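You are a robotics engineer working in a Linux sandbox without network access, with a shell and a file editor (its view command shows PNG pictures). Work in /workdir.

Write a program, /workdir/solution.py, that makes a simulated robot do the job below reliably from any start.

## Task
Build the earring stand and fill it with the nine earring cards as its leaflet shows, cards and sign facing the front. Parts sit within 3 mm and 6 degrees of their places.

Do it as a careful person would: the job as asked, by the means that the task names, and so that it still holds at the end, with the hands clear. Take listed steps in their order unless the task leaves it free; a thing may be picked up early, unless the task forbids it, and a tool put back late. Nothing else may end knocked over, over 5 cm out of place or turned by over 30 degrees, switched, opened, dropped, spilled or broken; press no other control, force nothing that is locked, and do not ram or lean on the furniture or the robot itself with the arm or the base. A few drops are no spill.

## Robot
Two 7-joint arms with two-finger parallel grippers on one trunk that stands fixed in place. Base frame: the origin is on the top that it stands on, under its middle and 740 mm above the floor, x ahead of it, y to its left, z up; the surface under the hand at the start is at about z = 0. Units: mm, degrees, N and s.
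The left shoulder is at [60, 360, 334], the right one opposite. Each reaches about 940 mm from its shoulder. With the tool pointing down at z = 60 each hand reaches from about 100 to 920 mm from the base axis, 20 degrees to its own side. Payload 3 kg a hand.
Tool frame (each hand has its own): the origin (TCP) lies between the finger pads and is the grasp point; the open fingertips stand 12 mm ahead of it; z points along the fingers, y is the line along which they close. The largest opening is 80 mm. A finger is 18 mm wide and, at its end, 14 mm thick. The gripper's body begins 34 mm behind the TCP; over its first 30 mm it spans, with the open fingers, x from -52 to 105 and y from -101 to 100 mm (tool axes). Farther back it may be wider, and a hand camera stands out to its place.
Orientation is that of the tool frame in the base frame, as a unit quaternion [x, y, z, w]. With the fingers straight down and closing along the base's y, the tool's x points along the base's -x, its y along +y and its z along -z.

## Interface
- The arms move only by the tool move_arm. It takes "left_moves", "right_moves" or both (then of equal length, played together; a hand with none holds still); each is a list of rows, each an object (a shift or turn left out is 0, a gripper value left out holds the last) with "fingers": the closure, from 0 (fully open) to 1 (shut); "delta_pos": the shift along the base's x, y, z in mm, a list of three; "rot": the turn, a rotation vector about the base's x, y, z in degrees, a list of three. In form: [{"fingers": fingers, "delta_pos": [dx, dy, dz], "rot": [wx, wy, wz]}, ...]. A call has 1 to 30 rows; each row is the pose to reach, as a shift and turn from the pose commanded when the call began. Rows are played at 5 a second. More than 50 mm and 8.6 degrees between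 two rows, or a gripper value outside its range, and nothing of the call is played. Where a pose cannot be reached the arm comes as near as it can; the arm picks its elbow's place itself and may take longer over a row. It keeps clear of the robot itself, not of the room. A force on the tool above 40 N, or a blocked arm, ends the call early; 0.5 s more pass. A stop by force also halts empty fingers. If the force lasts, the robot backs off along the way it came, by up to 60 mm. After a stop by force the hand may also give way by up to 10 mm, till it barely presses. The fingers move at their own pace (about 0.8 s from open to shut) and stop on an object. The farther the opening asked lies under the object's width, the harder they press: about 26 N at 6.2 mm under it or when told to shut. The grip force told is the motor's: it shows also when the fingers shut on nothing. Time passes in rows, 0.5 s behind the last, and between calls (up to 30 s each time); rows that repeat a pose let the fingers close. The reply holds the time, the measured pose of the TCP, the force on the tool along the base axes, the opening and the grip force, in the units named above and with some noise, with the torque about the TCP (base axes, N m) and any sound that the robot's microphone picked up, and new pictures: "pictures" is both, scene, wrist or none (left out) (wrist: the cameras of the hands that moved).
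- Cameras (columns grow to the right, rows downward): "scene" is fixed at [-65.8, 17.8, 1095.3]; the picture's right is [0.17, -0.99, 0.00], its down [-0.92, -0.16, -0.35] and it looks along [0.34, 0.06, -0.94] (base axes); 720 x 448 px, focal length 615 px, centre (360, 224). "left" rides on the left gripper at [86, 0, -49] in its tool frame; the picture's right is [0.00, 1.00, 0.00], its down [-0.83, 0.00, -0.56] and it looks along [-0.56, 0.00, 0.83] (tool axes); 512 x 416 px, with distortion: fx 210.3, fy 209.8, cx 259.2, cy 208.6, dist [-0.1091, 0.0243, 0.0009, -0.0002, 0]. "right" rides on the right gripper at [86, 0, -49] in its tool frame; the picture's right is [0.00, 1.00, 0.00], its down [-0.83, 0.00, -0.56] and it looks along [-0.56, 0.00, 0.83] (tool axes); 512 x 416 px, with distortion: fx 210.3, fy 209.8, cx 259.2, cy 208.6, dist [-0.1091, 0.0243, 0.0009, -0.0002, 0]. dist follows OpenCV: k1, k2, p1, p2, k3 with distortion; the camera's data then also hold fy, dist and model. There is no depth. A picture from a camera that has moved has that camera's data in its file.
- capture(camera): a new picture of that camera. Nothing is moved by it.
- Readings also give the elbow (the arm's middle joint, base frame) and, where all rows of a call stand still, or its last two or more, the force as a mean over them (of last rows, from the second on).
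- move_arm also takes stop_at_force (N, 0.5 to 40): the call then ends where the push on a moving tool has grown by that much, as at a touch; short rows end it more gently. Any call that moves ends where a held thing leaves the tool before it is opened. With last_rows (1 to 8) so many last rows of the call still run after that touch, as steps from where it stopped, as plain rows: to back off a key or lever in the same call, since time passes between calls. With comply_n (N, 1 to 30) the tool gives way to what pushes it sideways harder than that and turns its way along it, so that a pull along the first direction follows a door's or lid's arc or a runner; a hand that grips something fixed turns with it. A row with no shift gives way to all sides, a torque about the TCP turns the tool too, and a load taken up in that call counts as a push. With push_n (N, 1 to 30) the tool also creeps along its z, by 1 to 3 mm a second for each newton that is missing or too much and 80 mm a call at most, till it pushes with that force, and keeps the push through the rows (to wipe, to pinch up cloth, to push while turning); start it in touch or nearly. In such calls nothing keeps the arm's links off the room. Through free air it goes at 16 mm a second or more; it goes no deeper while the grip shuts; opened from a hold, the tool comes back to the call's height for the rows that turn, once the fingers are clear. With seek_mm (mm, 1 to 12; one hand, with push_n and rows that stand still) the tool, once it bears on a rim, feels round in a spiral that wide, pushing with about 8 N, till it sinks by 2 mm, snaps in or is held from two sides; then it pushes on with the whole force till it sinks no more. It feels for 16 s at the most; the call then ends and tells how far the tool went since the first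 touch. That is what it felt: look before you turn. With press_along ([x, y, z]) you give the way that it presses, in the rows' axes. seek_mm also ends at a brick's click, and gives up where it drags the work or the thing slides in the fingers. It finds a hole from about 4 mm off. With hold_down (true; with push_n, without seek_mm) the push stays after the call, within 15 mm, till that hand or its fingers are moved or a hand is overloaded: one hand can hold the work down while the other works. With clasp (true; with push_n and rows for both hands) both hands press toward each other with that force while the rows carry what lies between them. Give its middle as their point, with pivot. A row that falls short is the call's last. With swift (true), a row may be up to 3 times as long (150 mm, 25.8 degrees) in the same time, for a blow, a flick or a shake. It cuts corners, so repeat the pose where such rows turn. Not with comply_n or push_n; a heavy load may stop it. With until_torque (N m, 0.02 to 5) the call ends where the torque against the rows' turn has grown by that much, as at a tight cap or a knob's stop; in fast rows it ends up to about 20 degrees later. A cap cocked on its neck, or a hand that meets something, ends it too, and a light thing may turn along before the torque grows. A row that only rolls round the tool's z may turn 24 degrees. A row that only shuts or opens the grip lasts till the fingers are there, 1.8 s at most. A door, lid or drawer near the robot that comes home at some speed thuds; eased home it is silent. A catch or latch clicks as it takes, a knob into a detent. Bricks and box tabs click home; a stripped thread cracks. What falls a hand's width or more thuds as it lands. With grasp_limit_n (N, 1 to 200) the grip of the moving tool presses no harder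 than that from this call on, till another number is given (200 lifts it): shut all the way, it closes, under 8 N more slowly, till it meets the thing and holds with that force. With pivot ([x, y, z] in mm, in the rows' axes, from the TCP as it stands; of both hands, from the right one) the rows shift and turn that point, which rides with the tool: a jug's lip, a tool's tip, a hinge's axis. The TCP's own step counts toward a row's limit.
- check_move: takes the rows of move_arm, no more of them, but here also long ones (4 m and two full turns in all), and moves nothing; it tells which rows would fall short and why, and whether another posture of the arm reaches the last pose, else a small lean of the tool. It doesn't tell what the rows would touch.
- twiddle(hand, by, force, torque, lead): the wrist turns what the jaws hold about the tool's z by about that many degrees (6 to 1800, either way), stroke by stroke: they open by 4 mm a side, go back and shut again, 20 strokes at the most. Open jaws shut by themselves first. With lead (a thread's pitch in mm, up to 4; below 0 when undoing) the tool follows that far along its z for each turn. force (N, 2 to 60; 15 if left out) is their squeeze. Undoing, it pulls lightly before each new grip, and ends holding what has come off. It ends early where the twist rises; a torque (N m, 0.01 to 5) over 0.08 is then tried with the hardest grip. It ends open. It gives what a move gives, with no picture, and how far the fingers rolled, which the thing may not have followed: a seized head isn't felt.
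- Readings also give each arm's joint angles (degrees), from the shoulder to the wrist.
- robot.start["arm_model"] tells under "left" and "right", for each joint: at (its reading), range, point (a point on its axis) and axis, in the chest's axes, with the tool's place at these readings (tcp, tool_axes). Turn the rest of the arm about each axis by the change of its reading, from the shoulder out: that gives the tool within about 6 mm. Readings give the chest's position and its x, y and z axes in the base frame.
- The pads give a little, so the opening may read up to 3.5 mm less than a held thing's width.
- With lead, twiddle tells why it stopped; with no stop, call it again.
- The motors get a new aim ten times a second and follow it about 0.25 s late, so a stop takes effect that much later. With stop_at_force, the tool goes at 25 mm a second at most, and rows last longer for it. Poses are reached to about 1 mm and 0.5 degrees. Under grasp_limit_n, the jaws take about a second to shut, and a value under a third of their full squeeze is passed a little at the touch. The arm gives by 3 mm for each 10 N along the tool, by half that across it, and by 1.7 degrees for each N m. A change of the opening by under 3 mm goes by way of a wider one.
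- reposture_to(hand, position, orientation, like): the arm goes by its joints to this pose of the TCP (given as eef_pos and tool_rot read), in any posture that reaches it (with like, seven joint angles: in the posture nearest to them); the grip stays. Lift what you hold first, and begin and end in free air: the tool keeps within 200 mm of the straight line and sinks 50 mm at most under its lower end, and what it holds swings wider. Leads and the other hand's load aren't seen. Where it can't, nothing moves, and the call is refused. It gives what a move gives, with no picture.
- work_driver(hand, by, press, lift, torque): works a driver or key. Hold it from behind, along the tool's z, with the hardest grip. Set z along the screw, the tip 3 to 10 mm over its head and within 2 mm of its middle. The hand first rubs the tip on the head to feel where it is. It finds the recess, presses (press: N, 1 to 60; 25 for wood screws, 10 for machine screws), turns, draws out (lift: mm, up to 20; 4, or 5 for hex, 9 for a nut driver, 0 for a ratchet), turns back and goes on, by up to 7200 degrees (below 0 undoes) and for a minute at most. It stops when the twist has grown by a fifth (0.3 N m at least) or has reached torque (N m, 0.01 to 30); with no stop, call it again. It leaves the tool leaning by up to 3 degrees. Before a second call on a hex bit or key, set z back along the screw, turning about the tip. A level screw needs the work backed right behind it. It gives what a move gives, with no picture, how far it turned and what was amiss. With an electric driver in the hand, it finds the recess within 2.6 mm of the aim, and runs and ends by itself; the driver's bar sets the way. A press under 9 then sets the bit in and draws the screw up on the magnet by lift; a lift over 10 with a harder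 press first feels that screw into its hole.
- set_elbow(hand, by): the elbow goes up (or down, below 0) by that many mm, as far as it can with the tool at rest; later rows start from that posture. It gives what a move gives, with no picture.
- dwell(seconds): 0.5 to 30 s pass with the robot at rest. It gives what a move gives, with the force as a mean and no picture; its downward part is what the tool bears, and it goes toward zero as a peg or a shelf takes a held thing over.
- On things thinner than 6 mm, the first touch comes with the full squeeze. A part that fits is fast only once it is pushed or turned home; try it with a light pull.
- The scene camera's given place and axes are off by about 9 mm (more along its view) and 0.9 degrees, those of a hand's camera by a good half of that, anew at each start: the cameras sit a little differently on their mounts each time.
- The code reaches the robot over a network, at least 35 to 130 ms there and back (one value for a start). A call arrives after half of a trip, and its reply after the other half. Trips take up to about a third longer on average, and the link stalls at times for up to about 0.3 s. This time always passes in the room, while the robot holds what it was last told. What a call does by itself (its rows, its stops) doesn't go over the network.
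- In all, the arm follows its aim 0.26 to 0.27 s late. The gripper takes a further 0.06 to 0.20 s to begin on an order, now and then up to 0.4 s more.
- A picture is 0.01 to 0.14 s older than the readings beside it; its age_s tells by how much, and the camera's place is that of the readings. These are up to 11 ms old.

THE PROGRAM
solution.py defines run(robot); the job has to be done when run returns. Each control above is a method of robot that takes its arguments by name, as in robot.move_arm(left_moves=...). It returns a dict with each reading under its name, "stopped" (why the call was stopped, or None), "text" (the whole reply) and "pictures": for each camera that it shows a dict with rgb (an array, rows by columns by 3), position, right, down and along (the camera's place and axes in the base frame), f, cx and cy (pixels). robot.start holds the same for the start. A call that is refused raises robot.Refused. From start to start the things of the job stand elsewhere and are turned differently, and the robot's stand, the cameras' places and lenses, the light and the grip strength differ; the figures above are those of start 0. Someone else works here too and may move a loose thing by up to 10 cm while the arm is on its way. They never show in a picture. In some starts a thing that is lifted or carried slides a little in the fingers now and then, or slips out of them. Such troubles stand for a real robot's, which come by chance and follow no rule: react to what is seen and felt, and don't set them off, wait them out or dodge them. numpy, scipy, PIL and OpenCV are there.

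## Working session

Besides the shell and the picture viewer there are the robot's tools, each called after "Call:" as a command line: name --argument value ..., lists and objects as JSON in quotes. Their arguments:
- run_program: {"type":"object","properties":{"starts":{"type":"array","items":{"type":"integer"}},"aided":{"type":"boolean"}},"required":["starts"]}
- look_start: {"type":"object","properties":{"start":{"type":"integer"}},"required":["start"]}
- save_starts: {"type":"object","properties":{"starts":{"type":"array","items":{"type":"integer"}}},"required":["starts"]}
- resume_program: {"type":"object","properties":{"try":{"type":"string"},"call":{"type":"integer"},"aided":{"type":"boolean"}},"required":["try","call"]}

Start 0 reads:
t: 0.0
left_eef_pos: [485.3, 295.1, 324.5]
left_tool_rot: [0.0, 1.0, 0.0, 0.0]
left_wrist_force: [0.0, 0.1, 0.8]
left_torque: [-0.02, 0.01, 0.01]
left_width: 79.8
left_grasp_force: 0.0
left_joint angles: [5.2, -19.8, 3.3, 140.9, 1.3, 58.9, 7.6]
left_elbow: [30.1, 359.2, 658.0]
right_eef_pos: [536.7, -125.2, 380.7]
right_tool_rot: [0.0, 1.0, 0.0, 0.0]
right_wrist_force: [0.3, -0.3, -0.4]
right_torque: [0.01, 0.0, -0.03]
right_width: 79.8
right_grasp_force: 0.0
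right_joint angles: [21.5, -4.7, 4.5, 116.7, 0.4, 67.9, 25.9]
right_elbow: [109.6, -336.0, 656.8]
chest position: [-0.1, -0.0, 334.2]
chest axes: [[1.0, 0.0, 0.0], [0.0, 1.0, 0.0], [0.0, 0.0, 1.0]]
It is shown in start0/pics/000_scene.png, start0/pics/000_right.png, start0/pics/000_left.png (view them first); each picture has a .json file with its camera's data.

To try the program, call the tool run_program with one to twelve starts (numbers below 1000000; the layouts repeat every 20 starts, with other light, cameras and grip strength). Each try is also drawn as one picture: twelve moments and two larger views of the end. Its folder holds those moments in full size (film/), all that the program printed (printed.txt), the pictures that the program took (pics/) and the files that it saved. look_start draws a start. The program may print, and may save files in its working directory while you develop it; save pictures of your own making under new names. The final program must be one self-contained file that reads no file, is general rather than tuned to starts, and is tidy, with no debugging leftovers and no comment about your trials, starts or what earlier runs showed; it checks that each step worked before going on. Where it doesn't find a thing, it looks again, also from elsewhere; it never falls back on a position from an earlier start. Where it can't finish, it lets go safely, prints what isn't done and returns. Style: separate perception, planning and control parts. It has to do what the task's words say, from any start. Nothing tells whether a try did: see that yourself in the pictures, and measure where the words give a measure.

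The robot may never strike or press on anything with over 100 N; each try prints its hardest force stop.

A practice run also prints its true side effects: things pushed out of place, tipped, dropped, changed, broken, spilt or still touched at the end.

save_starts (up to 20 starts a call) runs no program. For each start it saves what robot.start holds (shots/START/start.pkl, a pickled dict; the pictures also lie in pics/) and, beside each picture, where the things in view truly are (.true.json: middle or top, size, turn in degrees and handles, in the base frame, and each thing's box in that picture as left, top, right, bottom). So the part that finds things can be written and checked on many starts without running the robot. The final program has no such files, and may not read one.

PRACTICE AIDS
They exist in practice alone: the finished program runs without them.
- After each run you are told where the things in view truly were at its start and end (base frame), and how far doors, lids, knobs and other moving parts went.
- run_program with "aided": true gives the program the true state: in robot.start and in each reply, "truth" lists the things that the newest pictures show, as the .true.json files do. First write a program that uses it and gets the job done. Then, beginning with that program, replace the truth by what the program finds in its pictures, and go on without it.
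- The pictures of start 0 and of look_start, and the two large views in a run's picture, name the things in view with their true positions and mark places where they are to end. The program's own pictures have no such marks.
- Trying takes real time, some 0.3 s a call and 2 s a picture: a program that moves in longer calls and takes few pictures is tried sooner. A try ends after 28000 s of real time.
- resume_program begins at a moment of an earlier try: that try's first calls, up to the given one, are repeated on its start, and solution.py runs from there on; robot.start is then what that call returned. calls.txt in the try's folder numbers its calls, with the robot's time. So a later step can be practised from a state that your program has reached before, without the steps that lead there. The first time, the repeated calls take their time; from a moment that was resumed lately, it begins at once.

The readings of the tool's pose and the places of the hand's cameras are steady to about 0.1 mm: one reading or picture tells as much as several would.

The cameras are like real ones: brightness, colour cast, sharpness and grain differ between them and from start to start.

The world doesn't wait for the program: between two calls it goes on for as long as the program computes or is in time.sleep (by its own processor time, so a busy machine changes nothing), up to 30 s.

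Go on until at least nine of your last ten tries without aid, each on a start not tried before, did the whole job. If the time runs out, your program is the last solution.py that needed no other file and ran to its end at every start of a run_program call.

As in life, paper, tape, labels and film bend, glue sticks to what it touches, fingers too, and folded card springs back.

```bash
cd /workdir; ls -laR . | head -50; cat start0/pics/*.json; nproc; free -g; python3 -c "import cv2, scipy, numpy; print(cv2.__version__, scipy.__version__, numpy.__version__)"; python3 --version
```

```text
.:
total 16
drwxr-xr-x  4 agent agent 4096 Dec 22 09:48 .
drwxr-xr-x 22 root  root  4096 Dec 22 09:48 ..
drwxr-xr-x  2 agent agent 4096 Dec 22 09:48 pics
drwxr-xr-x  3 agent agent 4096 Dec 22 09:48 start0

./pics:
total 8
drwxr-xr-x 2 agent agent 4096 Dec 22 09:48 .
drwxr-xr-x 4 agent agent 4096 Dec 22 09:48 ..

./start0:
total 12
drwxr-xr-x 3 agent agent 4096 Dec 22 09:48 .
drwxr-xr-x 4 agent agent 4096 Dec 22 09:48 ..
drwxr-xr-x 2 agent agent 4096 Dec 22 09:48 pics

./start0/pics:
total 936
drwxr-xr-x 2 agent agent   4096 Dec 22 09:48 .
drwxr-xr-x 3 agent agent   4096 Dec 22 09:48 ..
-rw-r--r-- 1 agent agent    270 Jan  1  1970 000_left.json
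-rw-r--r-- 1 agent agent 249984 Jan  1  1970 000_left.png
-rw-r--r-- 1 agent agent    271 Jan  1  1970 000_right.json
-rw-r--r-- 1 agent agent 252815 Jan  1  1970 000_right.png
-rw-r--r-- 1 agent agent    193 Jan  1  1970 000_scene.json
-rw-r--r-- 1 agent agent 429475 Jan  1  1970 000_scene.png
{"position": [398.8, 294.6, 373.9], "right": [0.002, 1.0, 0.0006], "down": [0.8267, -0.002, 0.5626], "along": [0.5626, -0.0007, -0.8267], "f": 210.3, "cx": 259.2, "cy": 208.6, "fy": 209.8, "dist": [-0.1091, 0.0243, 0.0009, -0.0002, 0], "model": "radial", "age_s": 0.033}{"position": [451.0, -125.7, 429.6], "right": [0.0021, 1.0, 0.0007], "down": [0.827, -0.0021, 0.5623], "along": [0.5623, -0.0007, -0.827], "f": 210.3, "cx": 259.2, "cy": 208.6, "fy": 209.8, "dist": [-0.1091, 0.0243, 0.0009, -0.0002, 0], "model": "radial", "age_s": 0.025}{"position": [-65.8, 17.8, 1095.3], "right": [0.172, -0.9851, 0.0], "down": [-0.9239, -0.1613, -0.347], "along": [0.3418, 0.0597, -0.9379], "f": 615.4, "cx": 360.0, "cy": 224.0, "age_s": 0.054}2
               total        used        free      shared  buff/cache   available
Mem:               3           0           3           0           0           3
Swap:              0           0           0
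4.12.0 1.16.1 2.3.5
Python 3.13.15
```

View /workdir/start0/pics/000_scene.png

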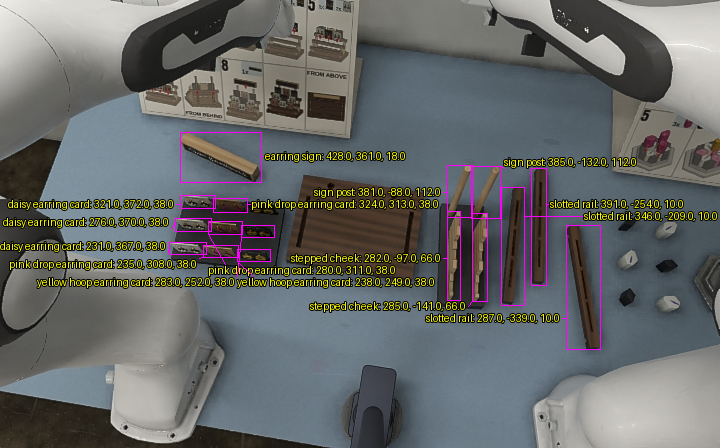

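View /workdir/start0/pics/000_right.png

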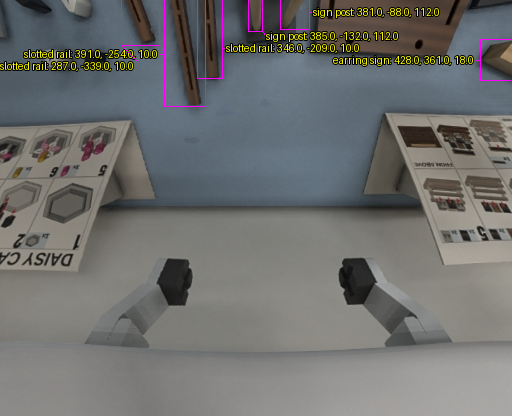

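View /workdir/start0/pics/000_left.png

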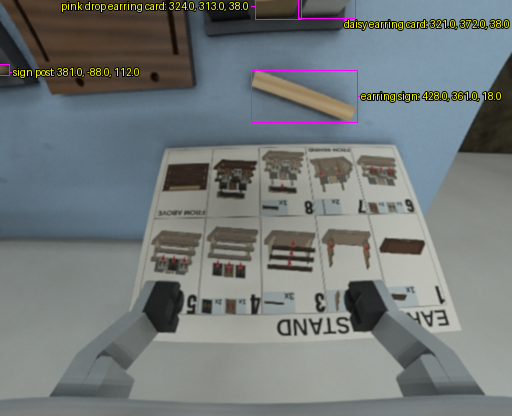

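Call:
save_starts --starts '[0,1,2,3,4,5,6,7,8,9,10,11,12,13,14,15,16,17,18,19]'

```text
shots/0: start.pkl, pics/000_scene.true.json, pics/000_right.true.json, pics/000_left.true.json
shots/1: start.pkl, pics/000_scene.true.json, pics/000_right.true.json, pics/000_left.true.json
shots/2: start.pkl, pics/000_scene.true.json, pics/000_right.true.json, pics/000_left.true.json
shots/3: start.pkl, pics/000_scene.true.json, pics/000_right.true.json, pics/000_left.true.json
shots/4: start.pkl, pics/000_scene.true.json, pics/000_right.true.json, pics/000_left.true.json
shots/5: start.pkl, pics/000_scene.true.json, pics/000_right.true.json, pics/000_left.true.json
shots/6: start.pkl, pics/000_scene.true.json, pics/000_right.true.json, pics/000_left.true.json
shots/7: start.pkl, pics/000_scene.true.json, pics/000_right.true.json, pics/000_left.true.json
shots/8: start.pkl, pics/000_scene.true.json, pics/000_right.true.json, pics/000_left.true.json
shots/9: start.pkl, pics/000_scene.true.json, pics/000_right.true.json, pics/000_left.true.json
shots/10: start.pkl, pics/000_scene.true.json, pics/000_right.true.json, pics/000_left.true.json
shots/11: start.pkl, pics/000_scene.true.json, pics/000_right.true.json, pics/000_left.true.json
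shots/12: start.pkl, pics/000_scene.true.json, pics/000_right.true.json, pics/000_left.true.json
shots/13: start.pkl, pics/000_scene.true.json, pics/000_right.true.json, pics/000_left.true.json
shots/14: start.pkl, pics/000_scene.true.json, pics/000_right.true.json, pics/000_left.true.json
shots/15: start.pkl, pics/000_scene.true.json, pics/000_right.true.json, pics/000_left.true.json
shots/16: start.pkl, pics/000_scene.true.json, pics/000_right.true.json, pics/000_left.true.json
shots/17: start.pkl, pics/000_scene.true.json, pics/000_right.true.json, pics/000_left.true.json
shots/18: start.pkl, pics/000_scene.true.json, pics/000_right.true.json, pics/000_left.true.json
shots/19: start.pkl, pics/000_scene.true.json, pics/000_right.true.json, pics/000_left.true.json
```

Call:
look_start --start 1

```text
t: 0.0
left_eef_pos: [553.3, 84.7, 277.4]
left_tool_rot: [-0.001, 1.0, 0.0, 0.0]
left_wrist_force: [0.4, 1.3, -0.7]
left_torque: [0.01, 0.03, -0.03]
left_width: 80.0
left_grasp_force: 0.0
left_joint angles: [22.9, 6.2, 6.4, 119.1, -0.8, 54.7, 29.8]
left_elbow: [165.0, 303.4, 639.8]
right_eef_pos: [454.0, -327.3, 321.2]
right_tool_rot: [0.0, 1.0, 0.0, 0.0]
right_wrist_force: [0.1, 0.3, 0.5]
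right_torque: [-0.02, 0.01, -0.05]
right_width: 80.0
right_grasp_force: 0.1
right_joint angles: [1.9, -26.1, 2.7, 146.9, 1.4, 59.2, 3.6]
right_elbow: [-5.6, -359.0, 655.1]
chest position: [-0.1, 0.1, 333.8]
chest axes: [[1.0, 0.0004, 0.0], [-0.0004, 1.0, 0.0], [0.0, 0.0, 1.0]]
pictures: runs/002_start1/pics/000_scene.png, runs/002_start1/pics/000_right.png, runs/002_start1/pics/000_left.png
```

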